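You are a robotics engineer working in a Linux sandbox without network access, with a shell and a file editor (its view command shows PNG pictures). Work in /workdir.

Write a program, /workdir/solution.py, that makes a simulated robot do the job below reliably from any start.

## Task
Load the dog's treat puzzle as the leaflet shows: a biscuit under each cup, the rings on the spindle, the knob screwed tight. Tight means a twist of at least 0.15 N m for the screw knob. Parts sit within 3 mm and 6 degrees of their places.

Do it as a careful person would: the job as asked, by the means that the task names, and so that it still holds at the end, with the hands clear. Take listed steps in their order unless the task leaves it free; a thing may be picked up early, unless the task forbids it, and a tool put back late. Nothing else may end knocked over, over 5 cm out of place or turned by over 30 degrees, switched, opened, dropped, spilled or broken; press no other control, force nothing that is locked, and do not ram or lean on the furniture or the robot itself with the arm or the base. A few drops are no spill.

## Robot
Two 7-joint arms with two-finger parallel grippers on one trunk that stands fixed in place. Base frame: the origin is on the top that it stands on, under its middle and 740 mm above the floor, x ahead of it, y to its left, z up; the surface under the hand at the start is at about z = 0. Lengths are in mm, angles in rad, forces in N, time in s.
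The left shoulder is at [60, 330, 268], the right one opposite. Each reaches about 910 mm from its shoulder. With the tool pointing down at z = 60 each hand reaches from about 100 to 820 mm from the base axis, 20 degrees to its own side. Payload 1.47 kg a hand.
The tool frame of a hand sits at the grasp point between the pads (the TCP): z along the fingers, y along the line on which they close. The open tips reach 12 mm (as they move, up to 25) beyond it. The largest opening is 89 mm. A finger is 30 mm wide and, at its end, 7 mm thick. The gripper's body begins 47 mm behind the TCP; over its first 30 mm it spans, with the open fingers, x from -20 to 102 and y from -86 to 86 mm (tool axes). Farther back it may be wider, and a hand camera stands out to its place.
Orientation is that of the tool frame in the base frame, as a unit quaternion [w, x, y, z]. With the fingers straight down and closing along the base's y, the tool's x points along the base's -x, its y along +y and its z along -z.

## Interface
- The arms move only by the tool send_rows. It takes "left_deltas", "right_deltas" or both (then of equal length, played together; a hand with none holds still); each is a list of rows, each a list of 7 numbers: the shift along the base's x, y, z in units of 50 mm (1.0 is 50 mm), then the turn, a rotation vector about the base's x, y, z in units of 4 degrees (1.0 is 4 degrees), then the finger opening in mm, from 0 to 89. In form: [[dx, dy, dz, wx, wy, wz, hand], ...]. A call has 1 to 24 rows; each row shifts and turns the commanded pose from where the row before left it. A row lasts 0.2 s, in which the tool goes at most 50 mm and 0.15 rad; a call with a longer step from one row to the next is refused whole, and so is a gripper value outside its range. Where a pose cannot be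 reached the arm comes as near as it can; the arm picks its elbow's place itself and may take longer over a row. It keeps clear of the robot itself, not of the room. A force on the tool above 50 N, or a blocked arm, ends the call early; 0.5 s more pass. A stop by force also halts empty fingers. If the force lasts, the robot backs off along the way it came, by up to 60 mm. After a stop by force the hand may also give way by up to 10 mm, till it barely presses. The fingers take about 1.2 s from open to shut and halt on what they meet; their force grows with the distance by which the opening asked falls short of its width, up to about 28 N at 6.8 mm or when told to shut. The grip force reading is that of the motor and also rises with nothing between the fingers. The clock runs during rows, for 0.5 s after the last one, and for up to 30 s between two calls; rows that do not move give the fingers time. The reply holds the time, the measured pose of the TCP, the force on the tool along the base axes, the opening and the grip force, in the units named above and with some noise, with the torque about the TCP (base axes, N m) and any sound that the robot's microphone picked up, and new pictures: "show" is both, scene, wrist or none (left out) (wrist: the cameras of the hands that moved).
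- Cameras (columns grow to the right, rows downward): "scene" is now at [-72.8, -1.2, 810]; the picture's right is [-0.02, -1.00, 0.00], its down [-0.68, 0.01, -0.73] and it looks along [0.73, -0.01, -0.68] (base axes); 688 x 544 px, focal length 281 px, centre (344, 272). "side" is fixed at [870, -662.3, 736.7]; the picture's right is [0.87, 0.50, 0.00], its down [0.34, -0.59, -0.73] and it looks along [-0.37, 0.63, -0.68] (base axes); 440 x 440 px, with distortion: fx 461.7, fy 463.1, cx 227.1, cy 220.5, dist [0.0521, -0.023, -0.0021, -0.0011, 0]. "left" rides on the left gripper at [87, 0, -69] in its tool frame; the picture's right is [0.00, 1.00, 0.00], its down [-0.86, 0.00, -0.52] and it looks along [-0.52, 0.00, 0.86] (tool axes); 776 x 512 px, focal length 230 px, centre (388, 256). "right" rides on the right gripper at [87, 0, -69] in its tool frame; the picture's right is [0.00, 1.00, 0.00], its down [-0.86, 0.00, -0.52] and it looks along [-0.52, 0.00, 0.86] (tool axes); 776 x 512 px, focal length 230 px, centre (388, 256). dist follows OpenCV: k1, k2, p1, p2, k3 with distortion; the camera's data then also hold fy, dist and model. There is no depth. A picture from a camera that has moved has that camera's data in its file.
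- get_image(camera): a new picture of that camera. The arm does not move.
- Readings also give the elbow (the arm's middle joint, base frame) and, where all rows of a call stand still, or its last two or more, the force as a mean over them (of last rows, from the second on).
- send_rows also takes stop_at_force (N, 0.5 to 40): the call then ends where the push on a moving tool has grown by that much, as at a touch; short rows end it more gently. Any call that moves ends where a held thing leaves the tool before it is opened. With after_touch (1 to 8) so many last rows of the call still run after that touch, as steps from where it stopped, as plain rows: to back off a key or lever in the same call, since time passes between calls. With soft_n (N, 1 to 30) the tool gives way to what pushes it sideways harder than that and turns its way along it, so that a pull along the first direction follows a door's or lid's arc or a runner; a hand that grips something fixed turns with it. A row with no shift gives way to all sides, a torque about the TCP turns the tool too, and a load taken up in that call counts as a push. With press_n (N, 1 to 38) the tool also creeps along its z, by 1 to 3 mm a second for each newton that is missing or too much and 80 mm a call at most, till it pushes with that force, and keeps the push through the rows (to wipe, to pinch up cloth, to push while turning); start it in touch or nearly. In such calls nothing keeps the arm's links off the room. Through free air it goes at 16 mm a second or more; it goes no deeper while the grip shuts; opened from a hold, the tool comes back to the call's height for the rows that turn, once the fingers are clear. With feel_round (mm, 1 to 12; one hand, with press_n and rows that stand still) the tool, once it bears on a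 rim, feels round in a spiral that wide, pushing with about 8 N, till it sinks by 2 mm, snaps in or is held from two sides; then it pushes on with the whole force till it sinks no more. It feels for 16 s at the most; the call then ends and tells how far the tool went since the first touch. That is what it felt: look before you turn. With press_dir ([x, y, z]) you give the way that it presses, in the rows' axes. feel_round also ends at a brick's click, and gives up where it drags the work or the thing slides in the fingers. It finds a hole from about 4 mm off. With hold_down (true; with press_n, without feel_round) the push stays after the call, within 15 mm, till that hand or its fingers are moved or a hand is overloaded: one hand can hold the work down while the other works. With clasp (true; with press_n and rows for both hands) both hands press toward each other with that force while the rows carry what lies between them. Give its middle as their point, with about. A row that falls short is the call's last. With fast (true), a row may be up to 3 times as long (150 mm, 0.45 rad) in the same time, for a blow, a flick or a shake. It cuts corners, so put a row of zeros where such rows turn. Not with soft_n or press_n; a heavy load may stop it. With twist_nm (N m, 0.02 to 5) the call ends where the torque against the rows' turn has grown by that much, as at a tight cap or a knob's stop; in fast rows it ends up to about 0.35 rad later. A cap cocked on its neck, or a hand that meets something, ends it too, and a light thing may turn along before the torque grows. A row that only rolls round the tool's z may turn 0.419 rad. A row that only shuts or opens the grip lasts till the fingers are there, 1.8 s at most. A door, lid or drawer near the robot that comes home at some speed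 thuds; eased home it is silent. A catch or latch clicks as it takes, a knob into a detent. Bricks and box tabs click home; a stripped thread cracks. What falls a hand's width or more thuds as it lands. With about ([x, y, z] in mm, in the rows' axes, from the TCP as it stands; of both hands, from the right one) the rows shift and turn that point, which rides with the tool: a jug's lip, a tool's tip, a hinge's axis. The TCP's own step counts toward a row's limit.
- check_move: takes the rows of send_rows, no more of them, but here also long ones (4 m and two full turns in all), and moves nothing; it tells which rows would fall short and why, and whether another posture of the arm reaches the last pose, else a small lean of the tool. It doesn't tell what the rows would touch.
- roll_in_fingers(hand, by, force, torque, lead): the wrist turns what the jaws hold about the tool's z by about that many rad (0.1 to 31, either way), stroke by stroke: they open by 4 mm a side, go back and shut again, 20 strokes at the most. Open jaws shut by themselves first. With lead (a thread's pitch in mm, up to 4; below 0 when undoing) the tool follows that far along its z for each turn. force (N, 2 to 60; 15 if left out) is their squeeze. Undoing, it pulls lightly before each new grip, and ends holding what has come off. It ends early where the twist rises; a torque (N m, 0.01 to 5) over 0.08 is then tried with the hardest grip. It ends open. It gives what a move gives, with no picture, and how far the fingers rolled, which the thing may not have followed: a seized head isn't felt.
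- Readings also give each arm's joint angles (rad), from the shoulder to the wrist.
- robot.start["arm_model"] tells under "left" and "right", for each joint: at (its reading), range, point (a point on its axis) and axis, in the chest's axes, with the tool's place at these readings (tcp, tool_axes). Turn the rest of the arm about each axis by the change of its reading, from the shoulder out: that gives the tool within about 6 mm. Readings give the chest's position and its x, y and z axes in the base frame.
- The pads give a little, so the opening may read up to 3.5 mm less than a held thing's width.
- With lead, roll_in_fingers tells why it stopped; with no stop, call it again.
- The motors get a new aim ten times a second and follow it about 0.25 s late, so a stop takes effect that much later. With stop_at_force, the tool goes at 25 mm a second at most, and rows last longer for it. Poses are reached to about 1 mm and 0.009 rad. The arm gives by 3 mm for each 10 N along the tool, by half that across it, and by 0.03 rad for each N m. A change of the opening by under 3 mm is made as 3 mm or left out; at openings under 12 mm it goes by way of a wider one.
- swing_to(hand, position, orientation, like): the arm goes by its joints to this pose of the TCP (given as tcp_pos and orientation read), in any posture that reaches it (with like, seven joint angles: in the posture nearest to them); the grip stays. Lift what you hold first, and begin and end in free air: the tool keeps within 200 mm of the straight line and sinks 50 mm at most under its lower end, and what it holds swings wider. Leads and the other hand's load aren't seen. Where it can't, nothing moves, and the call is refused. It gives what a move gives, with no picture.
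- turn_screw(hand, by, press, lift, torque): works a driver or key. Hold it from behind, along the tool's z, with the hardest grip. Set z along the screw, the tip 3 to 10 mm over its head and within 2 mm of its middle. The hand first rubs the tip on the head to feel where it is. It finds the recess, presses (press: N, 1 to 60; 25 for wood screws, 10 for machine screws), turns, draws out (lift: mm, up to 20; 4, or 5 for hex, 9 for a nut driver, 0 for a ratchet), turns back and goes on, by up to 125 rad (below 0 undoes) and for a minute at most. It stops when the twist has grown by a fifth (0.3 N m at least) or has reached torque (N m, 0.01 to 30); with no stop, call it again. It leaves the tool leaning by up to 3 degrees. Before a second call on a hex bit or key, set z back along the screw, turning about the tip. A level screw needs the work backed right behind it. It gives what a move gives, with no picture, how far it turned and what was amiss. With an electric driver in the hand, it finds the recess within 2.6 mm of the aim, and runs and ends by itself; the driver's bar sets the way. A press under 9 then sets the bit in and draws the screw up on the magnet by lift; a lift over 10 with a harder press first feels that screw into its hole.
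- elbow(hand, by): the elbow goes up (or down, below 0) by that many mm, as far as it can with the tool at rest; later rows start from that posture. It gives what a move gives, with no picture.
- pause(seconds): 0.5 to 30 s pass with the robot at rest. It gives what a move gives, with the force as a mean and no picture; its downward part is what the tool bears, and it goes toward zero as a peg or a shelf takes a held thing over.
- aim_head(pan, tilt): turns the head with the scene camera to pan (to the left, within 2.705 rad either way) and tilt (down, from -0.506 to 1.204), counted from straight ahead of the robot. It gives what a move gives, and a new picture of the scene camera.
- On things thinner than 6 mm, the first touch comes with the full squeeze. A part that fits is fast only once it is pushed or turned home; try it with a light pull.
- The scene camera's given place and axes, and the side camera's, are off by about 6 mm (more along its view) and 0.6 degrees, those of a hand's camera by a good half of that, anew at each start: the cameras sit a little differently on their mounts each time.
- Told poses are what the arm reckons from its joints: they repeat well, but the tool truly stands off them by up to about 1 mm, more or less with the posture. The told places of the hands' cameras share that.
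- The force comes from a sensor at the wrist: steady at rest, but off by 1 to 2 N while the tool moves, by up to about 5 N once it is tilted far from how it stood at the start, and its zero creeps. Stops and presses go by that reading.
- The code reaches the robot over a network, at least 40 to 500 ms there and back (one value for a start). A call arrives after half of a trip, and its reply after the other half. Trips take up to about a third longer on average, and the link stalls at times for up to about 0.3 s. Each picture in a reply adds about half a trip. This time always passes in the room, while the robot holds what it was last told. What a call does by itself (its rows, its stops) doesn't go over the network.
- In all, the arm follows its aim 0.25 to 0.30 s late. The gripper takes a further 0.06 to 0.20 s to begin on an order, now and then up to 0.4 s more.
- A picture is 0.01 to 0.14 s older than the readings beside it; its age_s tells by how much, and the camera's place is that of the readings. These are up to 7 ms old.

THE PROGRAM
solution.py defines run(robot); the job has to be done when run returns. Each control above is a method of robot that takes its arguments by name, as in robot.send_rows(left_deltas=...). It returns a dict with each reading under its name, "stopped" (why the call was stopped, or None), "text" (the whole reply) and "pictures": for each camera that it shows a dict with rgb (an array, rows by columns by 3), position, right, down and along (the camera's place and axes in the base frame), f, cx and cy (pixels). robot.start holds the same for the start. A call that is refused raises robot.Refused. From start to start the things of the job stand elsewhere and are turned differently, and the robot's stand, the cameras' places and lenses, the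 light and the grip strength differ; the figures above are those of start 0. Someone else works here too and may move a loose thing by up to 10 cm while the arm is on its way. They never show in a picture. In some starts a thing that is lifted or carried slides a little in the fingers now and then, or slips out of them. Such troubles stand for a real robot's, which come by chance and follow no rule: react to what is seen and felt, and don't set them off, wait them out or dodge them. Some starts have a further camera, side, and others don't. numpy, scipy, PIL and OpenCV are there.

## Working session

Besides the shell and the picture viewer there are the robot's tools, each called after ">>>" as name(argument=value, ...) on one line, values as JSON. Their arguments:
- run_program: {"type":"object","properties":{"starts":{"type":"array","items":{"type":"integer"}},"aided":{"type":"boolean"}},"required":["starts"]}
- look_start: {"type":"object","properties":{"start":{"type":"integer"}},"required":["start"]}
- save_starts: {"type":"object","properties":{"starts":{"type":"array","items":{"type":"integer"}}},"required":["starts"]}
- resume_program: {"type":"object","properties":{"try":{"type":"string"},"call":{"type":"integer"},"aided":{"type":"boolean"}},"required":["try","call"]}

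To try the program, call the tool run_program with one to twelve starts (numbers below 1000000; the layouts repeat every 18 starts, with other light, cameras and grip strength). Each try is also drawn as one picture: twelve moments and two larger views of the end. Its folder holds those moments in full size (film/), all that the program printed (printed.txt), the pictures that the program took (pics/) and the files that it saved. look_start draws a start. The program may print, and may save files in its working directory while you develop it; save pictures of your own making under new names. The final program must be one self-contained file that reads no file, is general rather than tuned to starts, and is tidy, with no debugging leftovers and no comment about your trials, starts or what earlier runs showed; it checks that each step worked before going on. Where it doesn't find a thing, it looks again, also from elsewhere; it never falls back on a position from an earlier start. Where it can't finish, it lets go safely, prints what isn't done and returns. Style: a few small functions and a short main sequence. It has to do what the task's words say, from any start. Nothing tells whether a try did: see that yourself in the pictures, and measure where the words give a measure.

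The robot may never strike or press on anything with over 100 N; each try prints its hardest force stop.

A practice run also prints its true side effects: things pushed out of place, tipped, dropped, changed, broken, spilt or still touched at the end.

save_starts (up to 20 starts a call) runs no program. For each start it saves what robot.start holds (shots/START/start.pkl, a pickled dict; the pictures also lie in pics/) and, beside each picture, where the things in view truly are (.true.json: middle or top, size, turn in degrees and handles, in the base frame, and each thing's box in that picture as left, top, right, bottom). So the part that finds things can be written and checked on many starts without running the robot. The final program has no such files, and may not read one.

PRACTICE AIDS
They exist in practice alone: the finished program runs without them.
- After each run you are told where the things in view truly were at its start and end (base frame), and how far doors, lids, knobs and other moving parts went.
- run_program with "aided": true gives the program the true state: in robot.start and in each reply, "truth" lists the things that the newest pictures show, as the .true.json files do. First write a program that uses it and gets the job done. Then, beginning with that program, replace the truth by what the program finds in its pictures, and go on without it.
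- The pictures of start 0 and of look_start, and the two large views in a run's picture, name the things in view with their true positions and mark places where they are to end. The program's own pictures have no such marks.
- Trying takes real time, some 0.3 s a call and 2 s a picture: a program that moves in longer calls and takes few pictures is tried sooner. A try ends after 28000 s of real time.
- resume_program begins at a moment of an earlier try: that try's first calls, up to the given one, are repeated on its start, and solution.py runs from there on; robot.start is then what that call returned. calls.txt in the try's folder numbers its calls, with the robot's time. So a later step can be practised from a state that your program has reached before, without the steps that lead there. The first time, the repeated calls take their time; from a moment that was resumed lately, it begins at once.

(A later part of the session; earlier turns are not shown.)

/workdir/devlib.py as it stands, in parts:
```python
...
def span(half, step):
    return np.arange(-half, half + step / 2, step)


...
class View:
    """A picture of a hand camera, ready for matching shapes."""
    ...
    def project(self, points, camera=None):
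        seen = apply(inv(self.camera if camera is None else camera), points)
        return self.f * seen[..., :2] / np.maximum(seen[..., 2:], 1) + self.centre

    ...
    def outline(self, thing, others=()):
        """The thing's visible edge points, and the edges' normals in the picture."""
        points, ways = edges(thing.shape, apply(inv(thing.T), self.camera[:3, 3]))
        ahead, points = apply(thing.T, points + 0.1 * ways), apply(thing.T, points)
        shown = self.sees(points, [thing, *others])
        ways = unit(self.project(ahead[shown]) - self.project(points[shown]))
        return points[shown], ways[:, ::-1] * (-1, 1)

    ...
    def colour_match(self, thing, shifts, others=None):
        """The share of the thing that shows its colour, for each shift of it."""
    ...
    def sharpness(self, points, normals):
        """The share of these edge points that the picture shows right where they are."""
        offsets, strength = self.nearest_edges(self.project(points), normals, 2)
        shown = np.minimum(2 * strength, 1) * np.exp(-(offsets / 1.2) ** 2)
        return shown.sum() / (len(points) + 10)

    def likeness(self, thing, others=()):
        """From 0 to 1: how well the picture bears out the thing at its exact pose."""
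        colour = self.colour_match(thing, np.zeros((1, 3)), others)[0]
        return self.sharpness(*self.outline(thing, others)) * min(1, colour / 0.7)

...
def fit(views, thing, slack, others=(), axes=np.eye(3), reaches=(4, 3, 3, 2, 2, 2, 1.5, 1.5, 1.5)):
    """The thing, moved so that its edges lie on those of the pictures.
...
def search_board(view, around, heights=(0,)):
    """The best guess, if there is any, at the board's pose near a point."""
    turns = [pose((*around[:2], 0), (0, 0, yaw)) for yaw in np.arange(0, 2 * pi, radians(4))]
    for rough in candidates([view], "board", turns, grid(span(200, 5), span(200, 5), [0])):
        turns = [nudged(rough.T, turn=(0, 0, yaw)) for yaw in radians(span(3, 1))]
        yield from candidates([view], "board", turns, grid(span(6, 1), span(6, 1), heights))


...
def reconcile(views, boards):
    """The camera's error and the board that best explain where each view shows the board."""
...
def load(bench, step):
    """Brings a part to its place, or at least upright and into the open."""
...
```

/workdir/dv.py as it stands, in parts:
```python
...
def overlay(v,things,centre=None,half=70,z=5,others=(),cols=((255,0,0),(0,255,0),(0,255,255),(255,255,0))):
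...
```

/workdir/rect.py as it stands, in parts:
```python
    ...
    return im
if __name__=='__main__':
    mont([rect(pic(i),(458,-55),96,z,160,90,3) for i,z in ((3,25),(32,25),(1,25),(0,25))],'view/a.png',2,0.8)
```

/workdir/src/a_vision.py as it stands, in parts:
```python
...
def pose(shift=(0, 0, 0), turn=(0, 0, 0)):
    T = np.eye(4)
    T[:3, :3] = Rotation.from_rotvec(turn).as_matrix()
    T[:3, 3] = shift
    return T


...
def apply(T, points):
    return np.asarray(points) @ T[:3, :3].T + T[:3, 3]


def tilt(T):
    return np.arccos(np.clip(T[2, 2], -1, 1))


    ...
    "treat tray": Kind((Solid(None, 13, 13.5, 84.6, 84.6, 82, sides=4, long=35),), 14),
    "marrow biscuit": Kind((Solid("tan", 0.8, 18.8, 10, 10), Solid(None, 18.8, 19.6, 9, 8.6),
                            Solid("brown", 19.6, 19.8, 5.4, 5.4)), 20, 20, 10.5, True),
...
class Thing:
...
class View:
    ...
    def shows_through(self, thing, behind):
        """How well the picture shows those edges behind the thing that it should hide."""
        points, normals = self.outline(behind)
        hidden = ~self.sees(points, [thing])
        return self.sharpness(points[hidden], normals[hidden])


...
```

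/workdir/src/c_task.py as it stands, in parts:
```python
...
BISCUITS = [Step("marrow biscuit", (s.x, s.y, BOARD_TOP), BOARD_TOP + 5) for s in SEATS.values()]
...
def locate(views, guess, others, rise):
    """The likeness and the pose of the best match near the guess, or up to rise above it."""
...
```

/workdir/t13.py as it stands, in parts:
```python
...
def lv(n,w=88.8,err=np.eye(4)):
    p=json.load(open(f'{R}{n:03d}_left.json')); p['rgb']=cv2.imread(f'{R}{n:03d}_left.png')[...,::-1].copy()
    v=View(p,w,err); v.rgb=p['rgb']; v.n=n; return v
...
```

```bash
cd /workdir && ls runs/039_start508 runs/039_start508/pics | head -120; cat runs/039_start508/calls.txt | cut -c1-160 | head -60; cat src/z_dev.py | head -120
```

```text
runs/039_start508:
calls.txt
film
film.png
pics
printed.txt
solution.py

runs/039_start508/pics:
000_left.json
000_left.png
000_right.json
000_right.png
000_scene.json
000_scene.png
000_side.json
000_side.png
005_left.json
005_left.png
008_left.json
008_left.png
011_left.json
011_left.png
014_left.json
014_left.png
017_left.json
017_left.png
021_right.json
021_right.png
024_right.json
024_right.png
027_right.json
027_right.png
030_right.json
030_right.png
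033_right.json
033_right.png
036_right.json
036_right.png
038_right.json
038_right.png
042_right.json
042_right.png
050_right.json
050_right.png
054_right.json
054_right.png
060_right.json
060_right.png
063_right.json
063_right.png
065_right.json
065_right.png
068_right.json
068_right.png
072_right.json
072_right.png
074_right.json
074_right.png
077_right.json
077_right.png
079_right.json
079_right.png
081_right.json
081_right.png
086_left.json
086_left.png
088_left.json
088_left.png
090_left.json
090_left.png
093_left.json
093_left.png
097_left.json
097_left.png
102_left.json
102_left.png
104_left.json
104_left.png
106_left.json
106_left.png
109_left.json
109_left.png
111_left.json
111_left.png
113_left.json
113_left.png
116_left.json
116_left.png
118_left.json
118_left.png
122_left.json
122_left.png
126_left.json
126_left.png
128_left.json
128_left.png
131_left.json
131_left.png
133_left.json
133_left.png
135_left.json
135_left.png
137_left.json
137_left.png
140_left.json
140_left.png
142_left.json
142_left.png
146_right.json
146_right.png
148_right.json
148_right.png
151_right.json
151_right.png
156_right.json
156_right.png
158_right.json
158_right.png
160_right.json
1 3.0 s swing_to
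2 5.9 s swing_to
3 9.4 s send_rows
4 10.3 s send_rows
5 16.2 s send_rows
6 17.1 s send_rows
7 22.6 s send_rows
8 23.6 s send_rows
9 29.0 s send_rows
10 29.9 s send_rows
11 38.1 s send_rows
12 39.0 s send_rows
13 45.4 s send_rows
14 48.7 s send_rows
15 49.6 s send_rows
16 55.4 s send_rows
17 56.4 s send_rows
18 62.4 s send_rows
19 63.4 s send_rows
20 68.8 s send_rows
21 69.8 s send_rows
22 77.9 s send_rows
23 78.8 s send_rows
24 83.5 s send_rows
25 84.5 s send_rows
26 87.2 s send_rows
27 88.1 s send_rows
28 92.6 s send_rows
29 97.4 s send_rows
30 98.3 s send_rows
31 99.6 s send_rows
32 104.4 s send_rows
33 105.9 s send_rows
34 106.8 s send_rows
35 109.6 s send_rows
36 110.5 s send_rows
37 112.0 s send_rows
38 113.6 s send_rows
39 114.5 s send_rows
40 117.7 s send_rows
41 119.1 s send_rows
42 120.5 s send_rows
43 122.0 s send_rows
44 122.9 s send_rows
45 124.7 s send_rows
46 125.7 s send_rows
47 128.9 s send_rows
48 129.9 s send_rows
49 131.7 s send_rows
50 132.6 s send_rows
51 135.3 s send_rows
52 140.0 s send_rows
53 141.0 s send_rows
54 144.8 s send_rows
55 145.8 s send_rows
56 147.6 s send_rows
57 148.5 s send_rows
58 151.7 s send_rows
59 152.7 s send_rows
60 154.8 s send_rows


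import pickle, os
np.set_printoptions(precision=2, suppress=True, linewidth=200)
_n = [0]
_truth = [[]]
def fmt(x):
    if isinstance(x, (tuple, list)): return '(' + ' '.join(fmt(y) for y in x) + ')'
    if isinstance(x, np.ndarray): return '[' + ' '.join(f'{y:.2f}' for y in x.ravel()) + ']'
    return f'{x:.2f}' if isinstance(x, (float, np.floating)) else str(x)
def log(*a):
    if __name__ == 'devlib': return print(*[fmt(x) for x in a], flush=True)
    with open('log.txt', 'a') as f: print(*[fmt(x) for x in a], file=f)
def dev_record(hand):
    _n[0] += 1
    _truth[0] = hand.reply.get('truth', [])
    r = dict(hand.reply); r['pictures'] = {k: {**p, 'rgb': cv2.imencode('.png', p['rgb'])[1]} for k, p in r['pictures'].items()}
    pickle.dump(dict(reply=r, side=hand.side, err=hand.camera_error, held=hand.held and (hand.held.kind, hand.held.T)), open(f'v{_n[0]:03d}.pkl', 'wb'))
    return f'v{_n[0]}'
def dev_truth(hand, kind):
    if 'truth' in hand.reply:
        for t in hand.robot.get_image(camera='scene')['truth']:
            if t.get('tilt', 0) > 3 or t['name'].replace(' puzzle', '') == kind: log('   TRUTH', t['name'], t['centre'], t['yaw'], t['tilt'])
def dev_true(c, axes=np.eye(3)):
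    ts = [t for t in _truth[0] if t['name'].replace(' puzzle', '') == c.kind]
    if not ts: return ''
    t = min(ts, key=lambda t: norm(np.array(t['centre']) - c.middle))
    return 'TRUE ' + fmt((np.array(t['centre']) - c.middle) @ axes) + f" tilt {t['tilt']}"
def dev_held(hand):
    return dev_true(hand.carried(), hand.tool[:3, :3])
def dev_plan(part, plans, obstacles):
    best = min(plans, key=first); g = best[2]
    log('  plan', best[0], best[1].side, np.degrees(g[:2]), g[2:], 'gap', room_for(part, g, obstacles), 'end', np.degrees(best[3]) if np.ndim(best[3]) == 0 else '')
_stops = ['']
def dev_stops(hand):
    import re, traceback
    m = re.search('stops so far.*', hand.reply['text'])
    if m and m[0] != _stops[0] and not m[0].endswith(': 0'):
        _stops[0] = m[0]
        log('FORCESTOP', m[0], hand.reply['clock'], hand.side, hand.tool[:3, 3], hand.reply['stopped'], [f.name for f in traceback.extract_stack()[-8:-2]], hand.reply[hand.side + '_contact_force'], hand.width)
```

View /workdir/runs/039_start508/film.png

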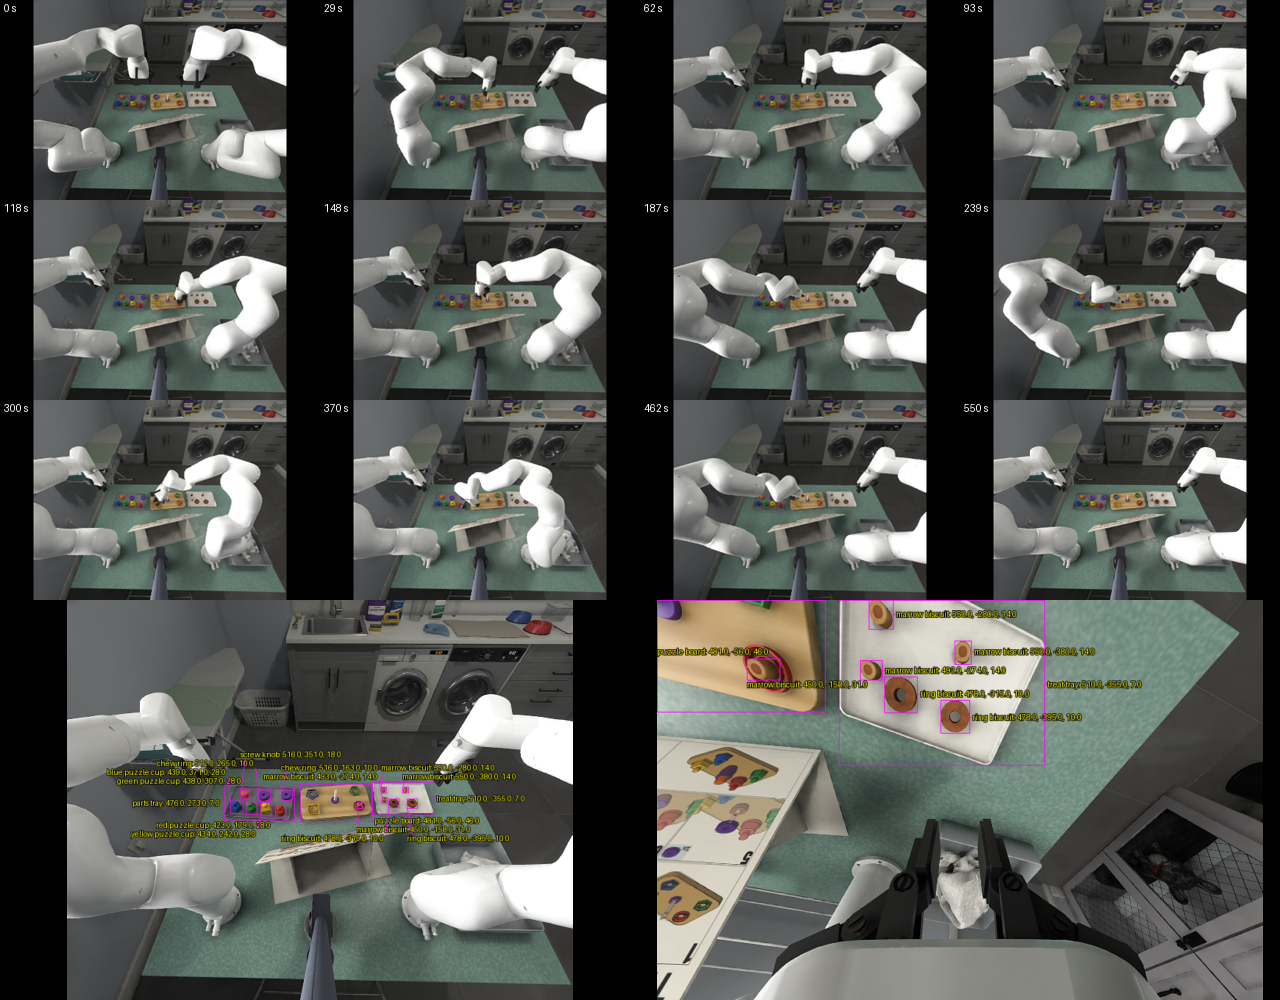

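View /workdir/runs/039_start509/film.png

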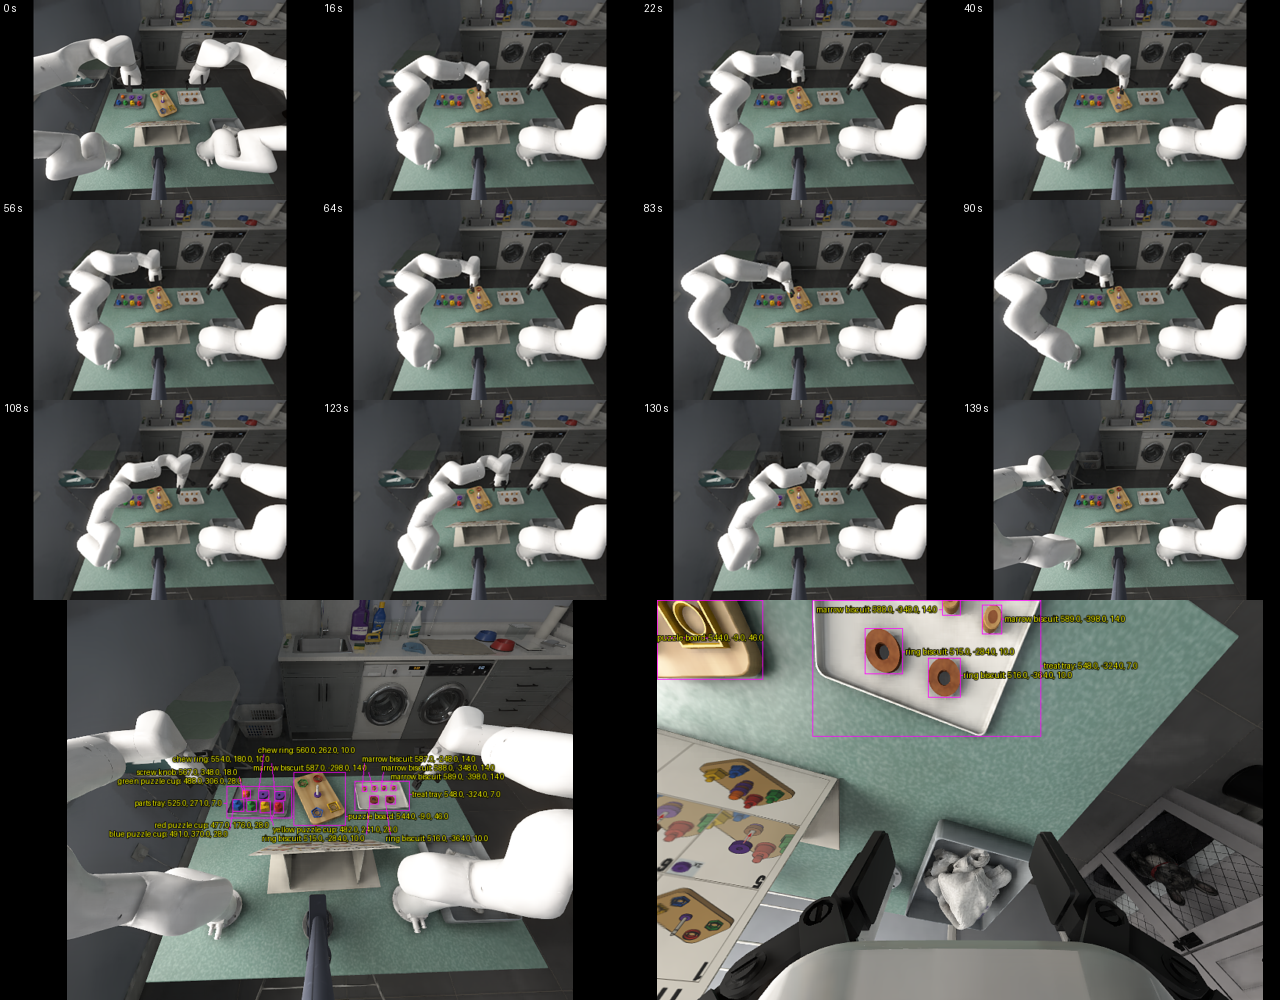

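```bash
cd /workdir && ls runs/039_start509/pics; cat runs/039_start509/pics/005_left.json; cat dv.py; cat ed.py; cat build.py; cat harness3.py | head -80; grep -n "def calibrate" -A40 src/b_hand.py
```

```text
000_left.json
000_left.png
000_right.json
000_right.png
000_scene.json
000_scene.png
000_side.json
000_side.png
005_left.json
005_left.png
008_left.json
008_left.png
011_left.json
011_left.png
014_left.json
014_left.png
017_left.json
017_left.png
020_left.json
020_left.png
023_left.json
023_left.png
026_left.json
026_left.png
029_left.json
029_left.png
032_left.json
032_left.png
035_left.json
035_left.png
038_left.json
038_left.png
041_left.json
041_left.png
044_left.json
044_left.png
047_left.json
047_left.png
050_left.json
050_left.png
{"position": [471.0, -131.9, 257.8], "right": [-0.9386, 0.3451, -0.0017], "down": [0.2942, 0.8027, 0.5188], "along": [0.1803, 0.4864, -0.8549], "f": 229.6, "cx": 388.0, "cy": 256.0, "age_s": 0.039}import pickle, cv2, numpy as np, importlib, sys
import devlib as S
from devlib import *
from mont import mont
def loadv(run,n):
    d=pickle.load(open(f'/workdir/runs/{run}/v{n:03d}.pkl','rb'))
    r=d['reply']; side=d['side']
    p=dict(r['pictures'][side]); p['rgb']=cv2.imdecode(p['rgb'],1)
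    v=View(p,r[side+'_width'],d['err']); v.rgb=p['rgb']; v.reply=r; v.side=side; v.n=n
    v.held=d['held'] and Thing(d['held'][0], v.tool@d['held'][1])
    v.truth=r.get('truth')
    return v
def overlay(v,things,centre=None,half=70,z=5,others=(),cols=((255,0,0),(0,255,0),(0,255,255),(255,255,0))):
    c=v.project(things[0].middle if centre is None else np.array(centre,float))
    x0,y0=int(c[0]-half),int(c[1]-half)
    M=np.array([[z,0,-x0*z+(z-1)/2],[0,z,-y0*z+(z-1)/2]],float)
    im=cv2.warpAffine(v.rgb,M,(2*half*z,2*half*z),flags=cv2.INTER_CUBIC)
    for t,col in zip(things,cols*5):
        if t is None: continue
        pts,_=v.outline(t,others)
        for p in v.project(pts):
            q=M@np.r_[p,1]
            cv2.circle(im,(int(round(q[0])),int(round(q[1]))),1,col,-1)
    cv2.putText(im,f'v{v.n}',(5,20),0,0.6,(255,255,255),2)
    return im
def sub(f,a,b,n=1):
    s=open(f).read(); assert s.count(a)>=1,(f,a); assert n!=1 or s.count(a)==1,(f,a,s.count(a)); open(f,'w').write(s.replace(a,b))
A,B,C,Z='src/a_vision.py','src/b_hand.py','src/c_task.py','src/z_dev.py'
import sys
mode=sys.argv[1] if len(sys.argv)>1 else 'dev'
src=lambda names:''.join(open(f'/workdir/src/{f}.py').read() for f in names)
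import glob,os
parts=sorted(os.path.basename(p)[:-3] for p in glob.glob('/workdir/src/*.py') if 'dev' not in p)
dev=src(parts+['z_dev'])
final=''.join(l for l in src(parts).splitlines(True) if not l.rstrip().endswith('#DEV'))
compile(dev,'dev','exec'); compile(final,'final','exec')
open('/workdir/devlib.py','w').write(dev)
if mode!='lib': open('/workdir/solution.py','w').write(final if mode=='final' else dev)

def shove(bench, kind):
    """Pushes the part of this kind that is nearest to a tray's corner into that corner."""
    r = KINDS[kind].width / 2
    best = []
    for tray in bench.trays:
        L = 82 + tray.shape[0].long
        for c in apply(tray.T, grid((L - r, r - L), (82 - r, r - 82), [0])):
            best += [(norm((c - p.middle)[:2]), c, p) for p in bench.loose if p.kind == kind]
    if not best: return
    d, c, p = min(best, key=first)
    bench.note(p)
    if d < 4: return
    p, views = bench.find(kind)
    hand = bench.hand
    way = unit((c - p.middle) * (1, 1, 0))
    yaw = np.arctan2(way[1], way[0]) + pi / 2
    yaw = min((yaw, yaw + pi), key=lambda y: abs(wrap(y - hand.outward(p.middle))))
    hand.set_opening(0)
    start = tool_pose((*(p.middle - way * (r + 14))[:2], 7 + tip(0)), yaw)
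    hand.travel(start)
    if hand.feel(start, 4) > 2: raise Trouble('no shove')
    hand.send(hand.steps(hand.tool, tool_pose((*(c - way * (r + 6))[:2], 7 + tip(0)), yaw), 3), stop_at_force=9)
    hand.move(nudged(hand.tool, -3 * way), hand.raised(hand.tool))
    hand.set_opening(50)
    bench.forget(p); bench.note(Thing(kind, nudged(p.T, (c - p.middle) * (1, 1, 0))))
    log('SHOVED', kind, c)


def run(robot):
    bench = Bench(robot)
    survey(bench)
    try:
        for step in (*RINGS, KNOB):
            attempt(shove, bench, step.kind)
            complete(bench, step)
    except Trouble as t:
        print('stopped', t)
    clear_hands(bench)
216:def calibrate(hand, around):
217-    """Finds the board, and from several views of it the camera's true place on the hand."""
218-    views, boards = [], []
219-    for yaw, height in ((70, 190), (130, 145), (190, 190), (240, 145)):
220-        hand.travel(tool_pose((*around[:2], height), hand.sign * radians(yaw)))
221-        view = hand.look()
222-        for rough in search_board(view, around, span(10, 2)):
223-            board = fit([view], rough, (10, 10, 10, 1, 1, 3))
224-            log('calib', view.n, board.T[:3, 3], view.likeness(board))  #DEV
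225-            if view.likeness(board) > LIKELY:
226-                around = board.T[:3, 3]
227-                views.append(view)
228-                boards.append(board)
229-    if len(views) < 3:
230-        raise Trouble("the puzzle board is not to be seen")
231-    for _ in range(3):
232-        hand.camera_error, board = reconcile(views, boards)
233-        for view in views:
234-            view.camera = view.told @ hand.camera_error
235-        boards = [fit([view], board, (3, 3, 3, 0.5, 0.5, 1)) for view in views]
236-    log('common', [view.likeness(board) for view in views])  #DEV
237-    if min(view.likeness(board) for view in views) < LIKELY:
238-        raise Trouble("the puzzle board has moved between the views")
239-    return board
```

```bash
cd /workdir && cat >> dv.py <<'EOF'
import json
def loadp(run,name,opening=89,err=np.eye(4)):
    p=json.load(open(f'/workdir/runs/{run}/pics/{name}.json'))
    p['rgb']=cv2.imread(f'/workdir/runs/{run}/pics/{name}.png')[...,::-1].copy()
    v=View(p,opening,err); v.rgb=p['rgb']; v.n=name
    return v
EOF
cat mont.py; cat > t509.py <<'EOF'
from dv import *
ims=[]
for n in range(5,51,3):
    v=loadp('039_start509',f'{n:03d}_left')
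    around=v.tool[:3,3]
    b=None
    for rough in search_board(v,around,span(10,2)):
        b=fit([v],rough,(10,10,10,1,1,3))
        col=v.colour_match(b,np.zeros((1,3)))[0]
        print(n,around,'rough',rough.T[:3,3],b.T[:3,3],np.degrees(np.arctan2(b.T[1,0],b.T[0,0])).round(1),'like',round(v.likeness(b),2),'col',round(col,2),'sharp',round(v.sharpness(*v.outline(b)),2))
    im=v.rgb.copy()
    if b:
        for p in v.project(v.outline(b)[0]): cv2.circle(im,(int(p[0]),int(p[1])),0,(0,255,255),-1)
    ims.append(cv2.resize(im[:420,100:676],None,fx=0.7,fy=0.7,interpolation=cv2.INTER_AREA))
cv2.imwrite('m.png',np.vstack([np.hstack(ims[i:i+4]) for i in range(0,16,4)])[...,::-1])
EOF
python3 t509.py
```

```text
import sys,numpy as np
from PIL import Image
def mont(files,out,cols=3,scale=1.0,crop=None):
    ims=[Image.open(f).convert('RGB') if isinstance(f,str) else Image.fromarray(f) for f in files]
    if crop: ims=[i.crop(crop) for i in ims]
    ims=[i.resize((int(i.width*scale),int(i.height*scale)),Image.LANCZOS) for i in ims]
    w=max(i.width for i in ims);h=max(i.height for i in ims)
    rows=(len(ims)+cols-1)//cols
    M=Image.new('RGB',(w*cols,h*rows))
    for k,i in enumerate(ims): M.paste(i,((k%cols)*w,(k//cols)*h))
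    M.save(out)
5 [501.03 -50.54 189.36] rough [498.03 -44.54  -4.  ] [497.74 -44.19  -3.59] -158.1 like 0.75 col 0.84 sharp 0.75
8 [497.63 -44.16 145.46] rough [544.63  -7.16  -4.  ] [544.46  -6.8   -3.97] -158.9 like 0.75 col 0.89 sharp 0.75
11 [545.03  -6.31 190.63] rough [542.03 -10.31  -4.  ] [542.49 -10.04  -3.48] -158.8 like 0.76 col 0.87 sharp 0.76
14 [542.27  -9.98 145.58] rough [543.27 -12.98  -4.  ] [543.53 -12.95  -3.17] -158.8 like 0.75 col 0.94 sharp 0.75
17 [500.72 -49.78 188.58] rough [548.72  -6.78  -4.  ] [548.34  -6.86  -3.71] -158.9 like 0.76 col 0.78 sharp 0.76
20 [562.39  15.81 145.42] rough [544.39  -7.19  -4.  ] [544.59  -6.91  -3.58] -158.8 like 0.8 col 0.89 sharp 0.8
23 [562.24  15.63 190.54] rough [542.24 -10.37  -4.  ] [542.5  -10.04  -3.34] -158.8 like 0.77 col 0.87 sharp 0.77
26 [562.6   15.74 145.44] rough [543.6  -13.26  -4.  ] [543.52 -12.99  -3.19] -158.8 like 0.76 col 0.87 sharp 0.76
29 [501.57  79.8  189.54] rough [548.57  -7.2   -4.  ] [548.34  -6.99  -3.66] -158.8 like 0.74 col 0.8 sharp 0.74
32 [499.32  79.41 144.64] rough [544.32  -7.59  -2.  ] [544.47  -6.93  -3.15] -158.8 like 0.85 col 0.73 sharp 0.85
35 [500.41  80.4  189.12] rough [542.41  -9.6   -2.  ] [542.26 -10.13  -2.93] -158.8 like 0.75 col 0.88 sharp 0.75
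38 [499.34  80.39 145.45] rough [543.34 -12.61  -4.  ] [543.47 -12.82  -2.67] -158.8 like 0.76 col 0.92 sharp 0.76
41 [ 499.62 -180.13  189.52] rough [547.62 -10.13  -2.  ] [548.39  -7.01  -3.76] -158.8 like 0.53 col 0.47 sharp 0.72
44 [ 499.61 -180.09  144.1 ] rough [544.61  -9.09  -4.  ] [544.38  -7.11  -4.13] -158.8 like 0.61 col 0.55 sharp 0.77
47 [ 499.41 -179.85  190.65] rough [542.41 -10.85  -4.  ] [542.1  -10.39  -4.14] -158.8 like 0.77 col 0.51 sharp 0.77
50 [ 500.18 -179.56  145.29] rough [542.18 -12.56  -6.  ] [543.15 -13.05  -4.4 ] -158.9 like 0.77 col 0.49 sharp 0.77
```

View /workdir/m.png

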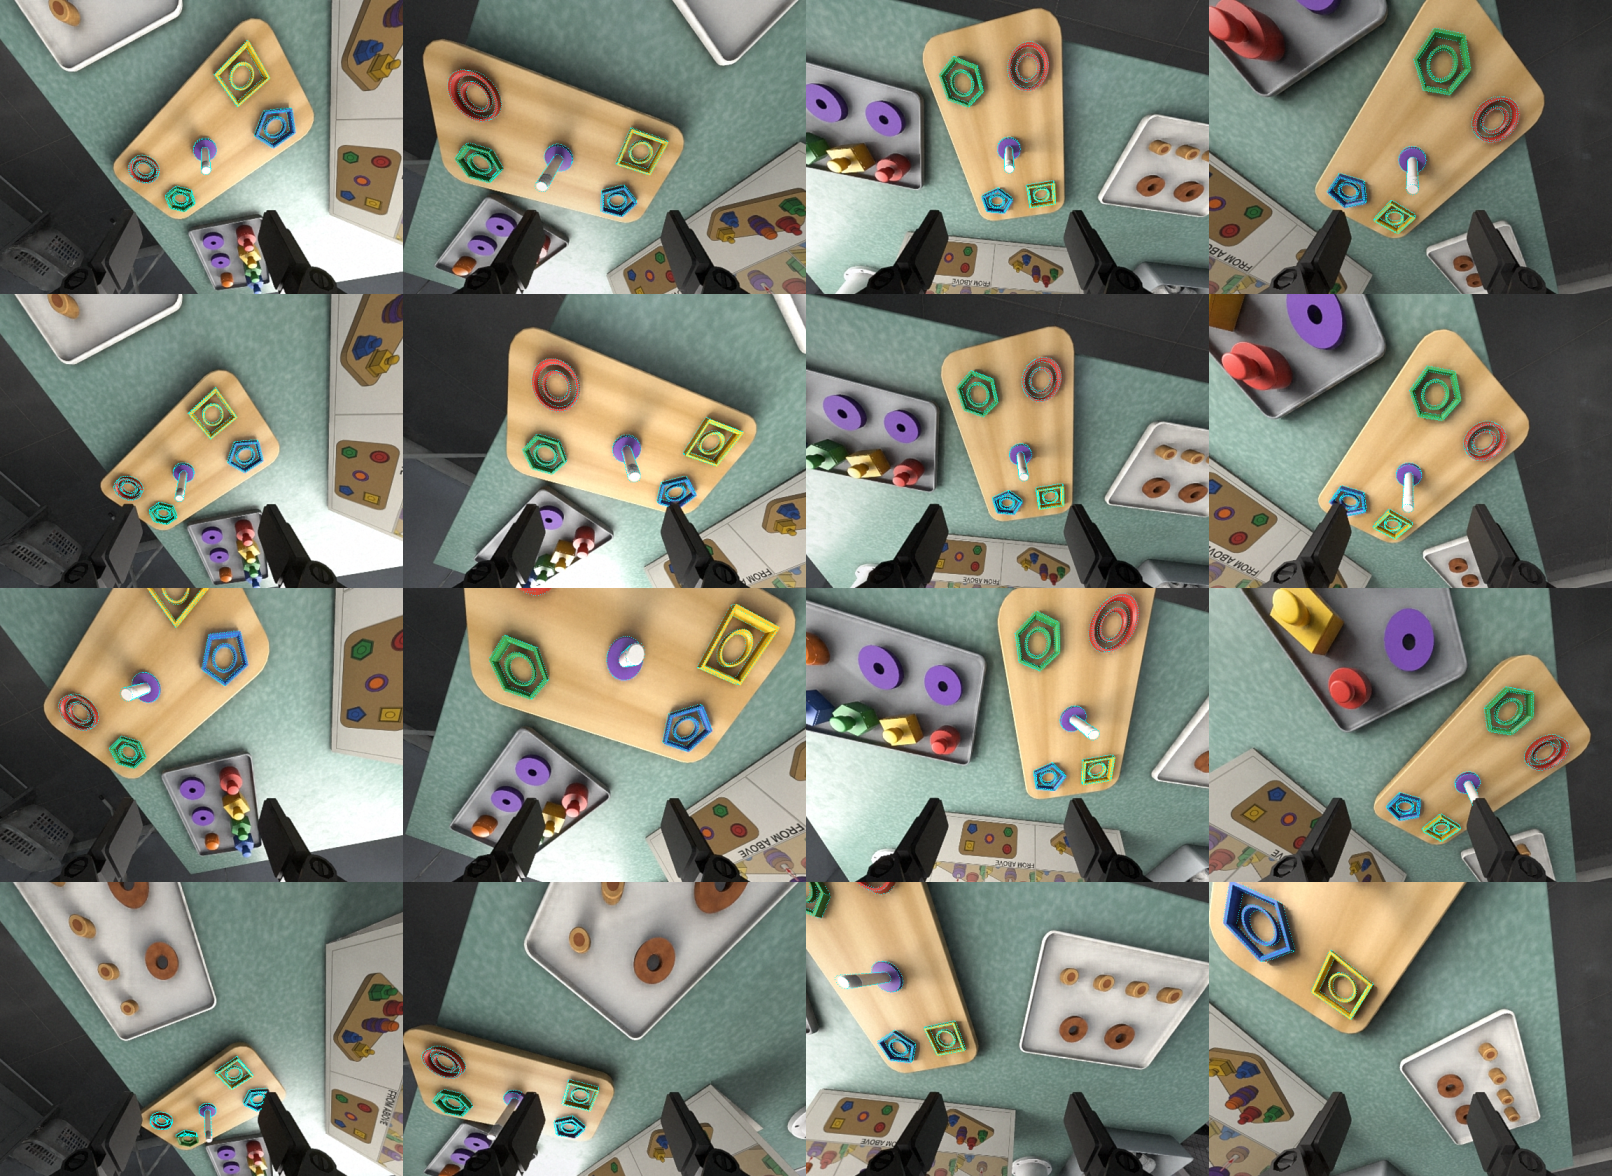

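```bash
cd /workdir && ls runs/039_start508/pics | grep png | tr '\n' ' '; cat > t508.py <<'EOF'
from dv import *
import glob,os
names=sorted(os.path.basename(p)[:-4] for p in glob.glob('runs/039_start508/pics/*.png'))
names=[n for n in names if int(n[:3])>=60][:20]
ims=[]
for n in names:
    v=loadp('039_start508',n)
    im=cv2.resize(v.rgb[:420,100:676],None,fx=0.62,fy=0.62,interpolation=cv2.INTER_AREA)
    cv2.putText(im,n,(5,20),0,0.6,(255,255,0),2)
    print(n,v.tool[:3,3])
    ims.append(im)
cv2.imwrite('m.png',np.vstack([np.hstack(ims[i:i+4]) for i in range(0,20,4)])[...,::-1])
EOF
python3 t508.py
```

```text
000_left.png 000_right.png 000_scene.png 000_side.png 005_left.png 008_left.png 011_left.png 014_left.png 017_left.png 021_right.png 024_right.png 027_right.png 030_right.png 033_right.png 036_right.png 038_right.png 042_right.png 050_right.png 054_right.png 060_right.png 063_right.png 065_right.png 068_right.png 072_right.png 074_right.png 077_right.png 079_right.png 081_right.png 086_left.png 088_left.png 090_left.png 093_left.png 097_left.png 102_left.png 104_left.png 106_left.png 109_left.png 111_left.png 113_left.png 116_left.png 118_left.png 122_left.png 126_left.png 128_left.png 131_left.png 133_left.png 135_left.png 137_left.png 140_left.png 142_left.png 146_right.png 148_right.png 151_right.png 156_right.png 158_right.png 160_right.png 163_right.png 166_left.png 168_left.png 171_left.png 173_left.png 177_right.png 179_right.png 182_right.png 187_right.png 189_right.png 191_right.png 193_right.png 197_left.png 199_left.png 201_left.png 203_left.png 207_left.png 211_left.png 213_left.png 215_left.png 218_left.png 220_left.png 222_left.png 224_left.png 226_left.png 230_left.png 234_left.png 236_left.png 238_left.png 241_left.png 243_left.png 245_left.png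 247_left.png 249_left.png 253_right.png 255_right.png 258_right.png 260_right.png 262_right.png 264_right.png 267_right.png 060_right [ 450.54 -203.28  150.1 ]
063_right [ 450.29 -112.99  150.39]
065_right [ 550.06 -376.08  150.18]
068_right [ 549.17 -285.23  149.66]
072_right [ 550.43 -330.42   65.39]
074_right [427.92  80.67 149.34]
077_right [428.61  -8.54 149.9 ]
079_right [474.35  36.42 149.79]
081_right [383.85  35.88 150.29]
086_left [430.33  82.99 149.17]
088_left [430.65  -8.86 150.34]
090_left [476.2   38.02 149.78]
093_left [385.53  36.74 150.3 ]
097_left [428.    37.81  74.99]
102_left [429.47  82.87 149.73]
104_left [429.39  -8.74 150.35]
106_left [474.4   36.81 150.08]
109_left [384.9   38.42 149.64]
111_left [428.59  81.53 150.53]
113_left [428.71  -7.78 149.38]
```

View /workdir/m.png

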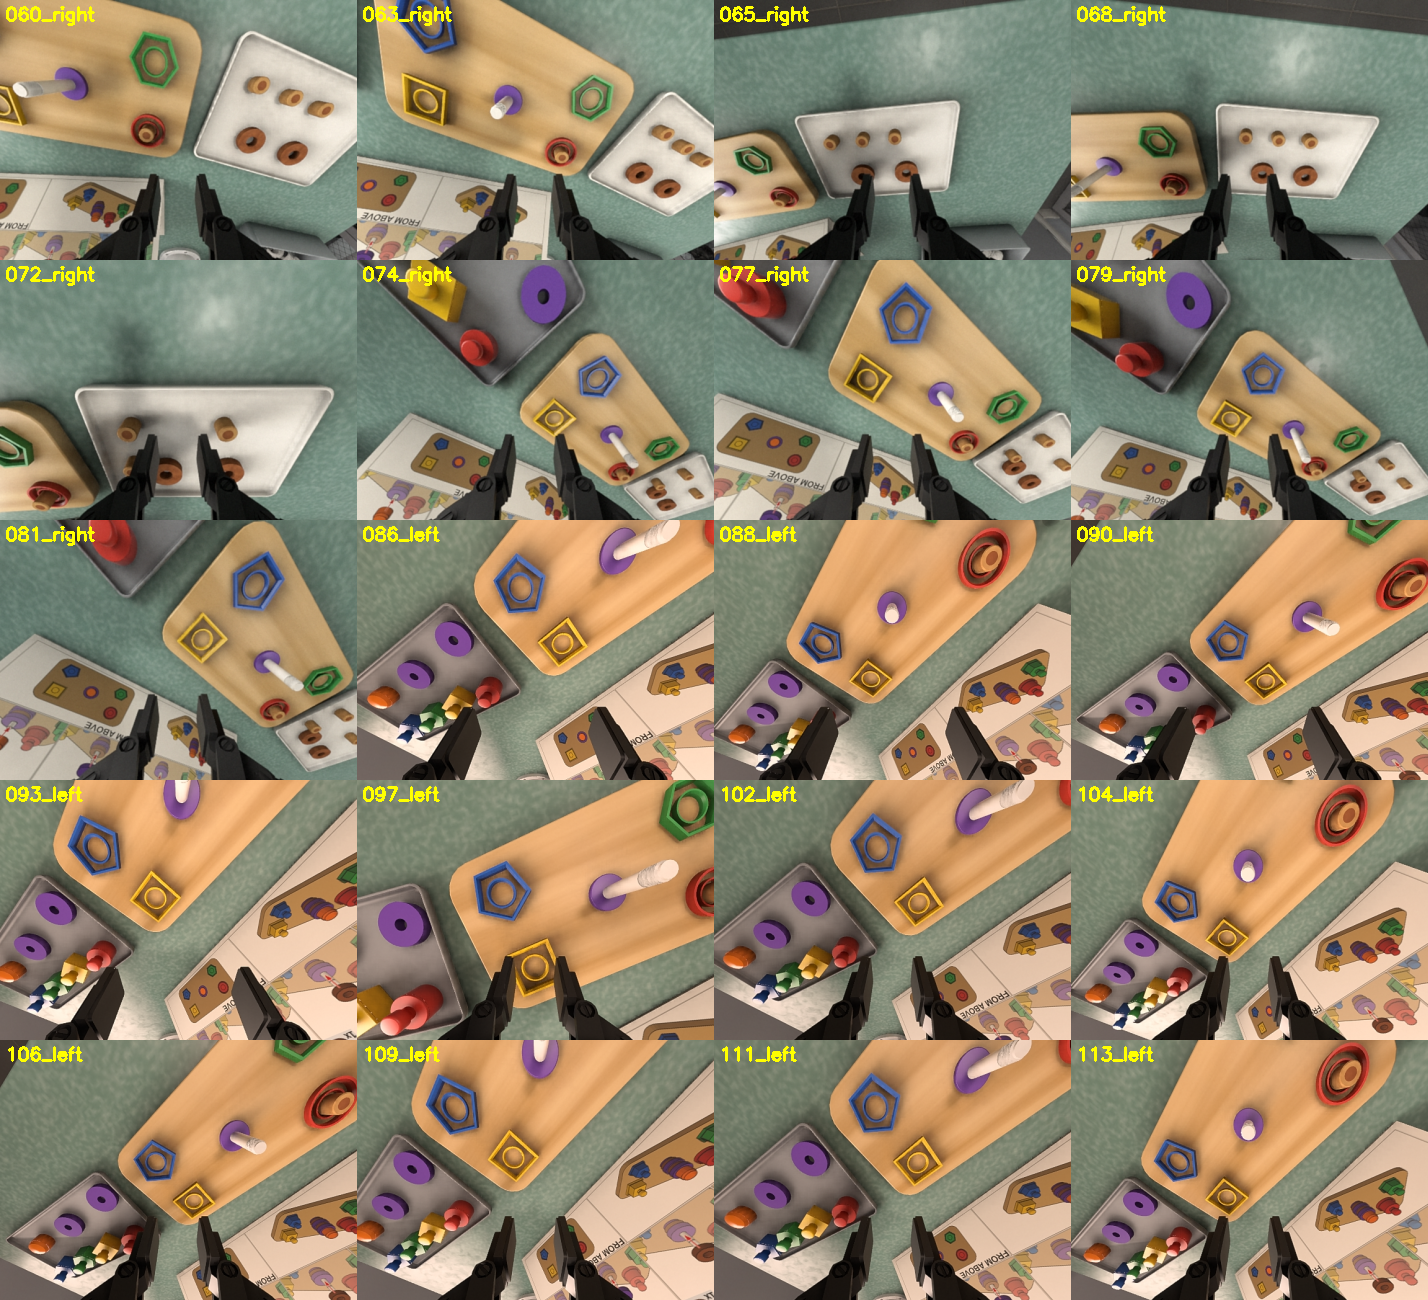

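```bash
cd /workdir && cat > t508.py <<'EOF'
from dv import *
R='039_start508'
def calib(run,names):
    views=[loadp(run,n) for n in names]; boards=[]
    for v in views:
        boards.append(fit([v],next(search_board(v,v.tool[:3,3],span(10,2))),(10,10,10,1,1,3)))
    for _ in range(3):
        err,board=reconcile(views,boards)
        for v in views: v.camera=v.told@err
        boards=[fit([v],board,(3,3,3,.5,.5,1)) for v in views]
    return err,board
if __name__=='__main__':
    eL,bL=calib(R,['005_left','008_left','011_left','014_left'])
    eR,bR=calib(R,['021_right','024_right','027_right','030_right'])
    pickle.dump((eL,bL.T,eR,bR.T),open('c508.pkl','wb'))
    ims=[]
    for names,op,err,board in ((['074_right','077_right','079_right','081_right'],34,eR,bR),(['086_left','088_left','090_left','093_left'],89,eL,bL),(['102_left','104_left','106_left','109_left'],34,eL,bL)):
        views=[loadp(R,n,op,err) for n in names]
        guess=Thing('marrow biscuit',board.T@pose(BISCUITS[1].place))
        for k in (2,4):
            like,part=locate(views[:k],guess,[board],5)
            print(names[0],k,round(like,2),apply(inv(board.T),part.middle),apply(inv(board.T),part.foot),np.degrees(tilt(part.T)).round(), [round(v.likeness(part,[board]),2) for v in views],[round(v.shows_through(part,board),2) for v in views])
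        ims.append(np.hstack([overlay(v,[part],half=35,z=5,others=[board]) for v in views]))
    cv2.imwrite('m.png',np.vstack(ims)[...,::-1])
EOF
python3 t508.py; grep -n "def locate" -A32 src/c_task.py; grep -n "def grade" -A10 src/a_vision.py
```

```text
calibrated [0.15 -0.61 0.87] [-0.34 0.20 0.15] board [482.11 -55.67] 96.07 rms [0.10 0.09 0.10 0.09]
calibrated [0.15 -0.62 0.87] [-0.34 0.20 0.15] board [482.11 -55.67] 96.07 rms [0.10 0.09 0.10 0.08]
calibrated [0.15 -0.62 0.87] [-0.34 0.20 0.15] board [482.11 -55.67] 96.07 rms [0.10 0.09 0.10 0.08]
calibrated [0.58 0.97 -1.58] [-0.24 0.01 0.01] board [481.66 -56.52] 96.50 rms [0.09 0.17 0.27 0.26]
calibrated [0.59 0.97 -1.58] [-0.24 0.01 0.00] board [481.67 -56.52] 96.50 rms [0.09 0.16 0.26 0.25]
calibrated [0.59 0.97 -1.58] [-0.24 0.01 0.00] board [481.67 -56.52] 96.50 rms [0.09 0.16 0.26 0.25]
   locate (074_right 077_right) marrow biscuit [428.70 38.09 28.16] moved [-0.14 2.00 -2.44] tilt 92.14 like 0.50 
074_right 2 0.5 [100.    41.92  28.16] [100.    41.92  17.84] 92.0 [np.float64(0.51), np.float64(0.51), np.float64(0.47), np.float64(0.37)] [np.float64(0.37), np.float64(0.45), np.float64(0.54), np.float64(0.41)]
   locate (074_right 077_right 079_right 081_right) marrow biscuit [430.98 37.01 28.30] moved [2.14 0.92 -2.30] tilt 91.19 like 0.48 
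074_right 4 0.48 [98.67 39.77 28.3 ] [98.67 39.77 18.12] 91.0 [np.float64(0.54), np.float64(0.39), np.float64(0.5), np.float64(0.48)] [np.float64(0.42), np.float64(0.35), np.float64(0.42), np.float64(0.41)]
   locate (086_left 088_left) marrow biscuit [434.49 35.03 26.64] moved [4.51 -2.31 -3.96] tilt 19.96 like 0.04 
086_left 2 0.04 [95.22 37.76 26.64] [95.22 37.76 14.58] 20.0 [np.float64(0.16), np.float64(0.26), np.float64(0.15), np.float64(0.13)] [np.float64(0.51), np.float64(0.55), np.float64(0.46), np.float64(0.57)]
   locate (086_left 088_left 090_left 093_left) marrow biscuit [431.08 36.91 28.89] moved [1.09 -0.43 -1.71] tilt 53.68 like 0.29 
086_left 4 0.29 [97.46 40.96 28.89] [97.46 40.96 15.39] 54.0 [np.float64(0.49), np.float64(0.54), np.float64(0.6), np.float64(0.47)] [np.float64(0.54), np.float64(0.57), np.float64(0.56), np.float64(0.37)]
   locate (102_left 104_left) marrow biscuit [438.66 35.56 28.11] moved [8.68 -1.78 -2.49] tilt 1.47 like 0.00 
102_left 2 0.0 [95.31 33.56 28.11] [95.31 33.56 18.65] 1.0 [np.float64(0.16), np.float64(0.15), np.float64(0.17), np.float64(0.06)] [np.float64(0.51), np.float64(0.69), np.float64(0.47), np.float64(0.55)]
   locate (102_left 104_left 106_left 109_left) marrow biscuit [430.68 36.31 32.00] moved [0.70 -1.03 1.40] tilt 3.46 like 0.02 
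102_left 4 0.02 [96.9  41.41 32.  ] [96.9  41.41 22.22] 3.0 [np.float64(0.13), np.float64(0.02), np.float64(0.01), np.float64(0.18)] [np.float64(0.57), np.float64(0.62), np.float64(0.57), np.float64(0.34)]
44:def locate(views, guess, others, rise):
45-    """The likeness and the pose of the best match near the guess, or up to rise above it."""
46-    def graded(rough):
47-        part = fit(views, rough, (3, 3, 3, 3, 3, 6), others)
48-        return grade(views, part, others), part
49-
50-    def search(poses, aside):
51-        shifts = grid(span(aside, 2), span(aside, 2), np.arange(-4, rise + 2, 2))
52-        found.extend(map(graded, candidates(views, guess.kind, poses, shifts, others)))
53-
54-    def best():
55-        return max(found, key=lambda match: match[0] + 0.04 * match[1].T[2, 2])
56-
57-    found = [graded(guess)]
58-    if best()[0] < SURE:
59-        search([guess.T] + [guess.turned(lean) for lean in LEANS], 6)
60-    if best()[0] < SURE or tilt(best()[1].T) > radians(6):
61-        search([nudged(T, guess.foot) for T in standing_poses(guess.kind)], 12)
62-    if best()[0] < SURE:
63-        search([nudged(T, guess.foot) for T in fallen_poses(guess.kind)], 12)
64-    if best()[0] < SURE or best()[1].lies:
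65-        found.append(graded(best()[1].flipped()))
66-    likeness, part = best()
67-    if KINDS[part.kind].treat and tilt(part.T) > radians(120):
68-        part = part.flipped()
69-    log('   locate', [v.n for v in views], part.kind, part.middle, 'moved', part.middle - guess.middle, 'tilt', np.degrees(tilt(part.T)), 'like', likeness, dev_true(part))  #DEV
70-    return likeness, part
71-
72-
73-class Bench:
74-    """What is known of the things on the top, and the two hands that work there."""
75-
76-    def __init__(self, robot):
433:def grade(views, part, others):
434-    """The part's likeness in these views. It counts against it if the board shows through."""
435-    board = next(thing for thing in others if thing.kind == "board")
436-    through = np.mean([view.shows_through(part, board) for view in views])
437-    likeness = np.mean([view.likeness(part, others) for view in views])
438-    return likeness * np.clip((0.56 - through) / 0.15, 0, 1)
439-
440-
441-def best_apart(scored, count):
442-    """The things with the highest scores, no two of them in the same place."""
443-    best = []
```

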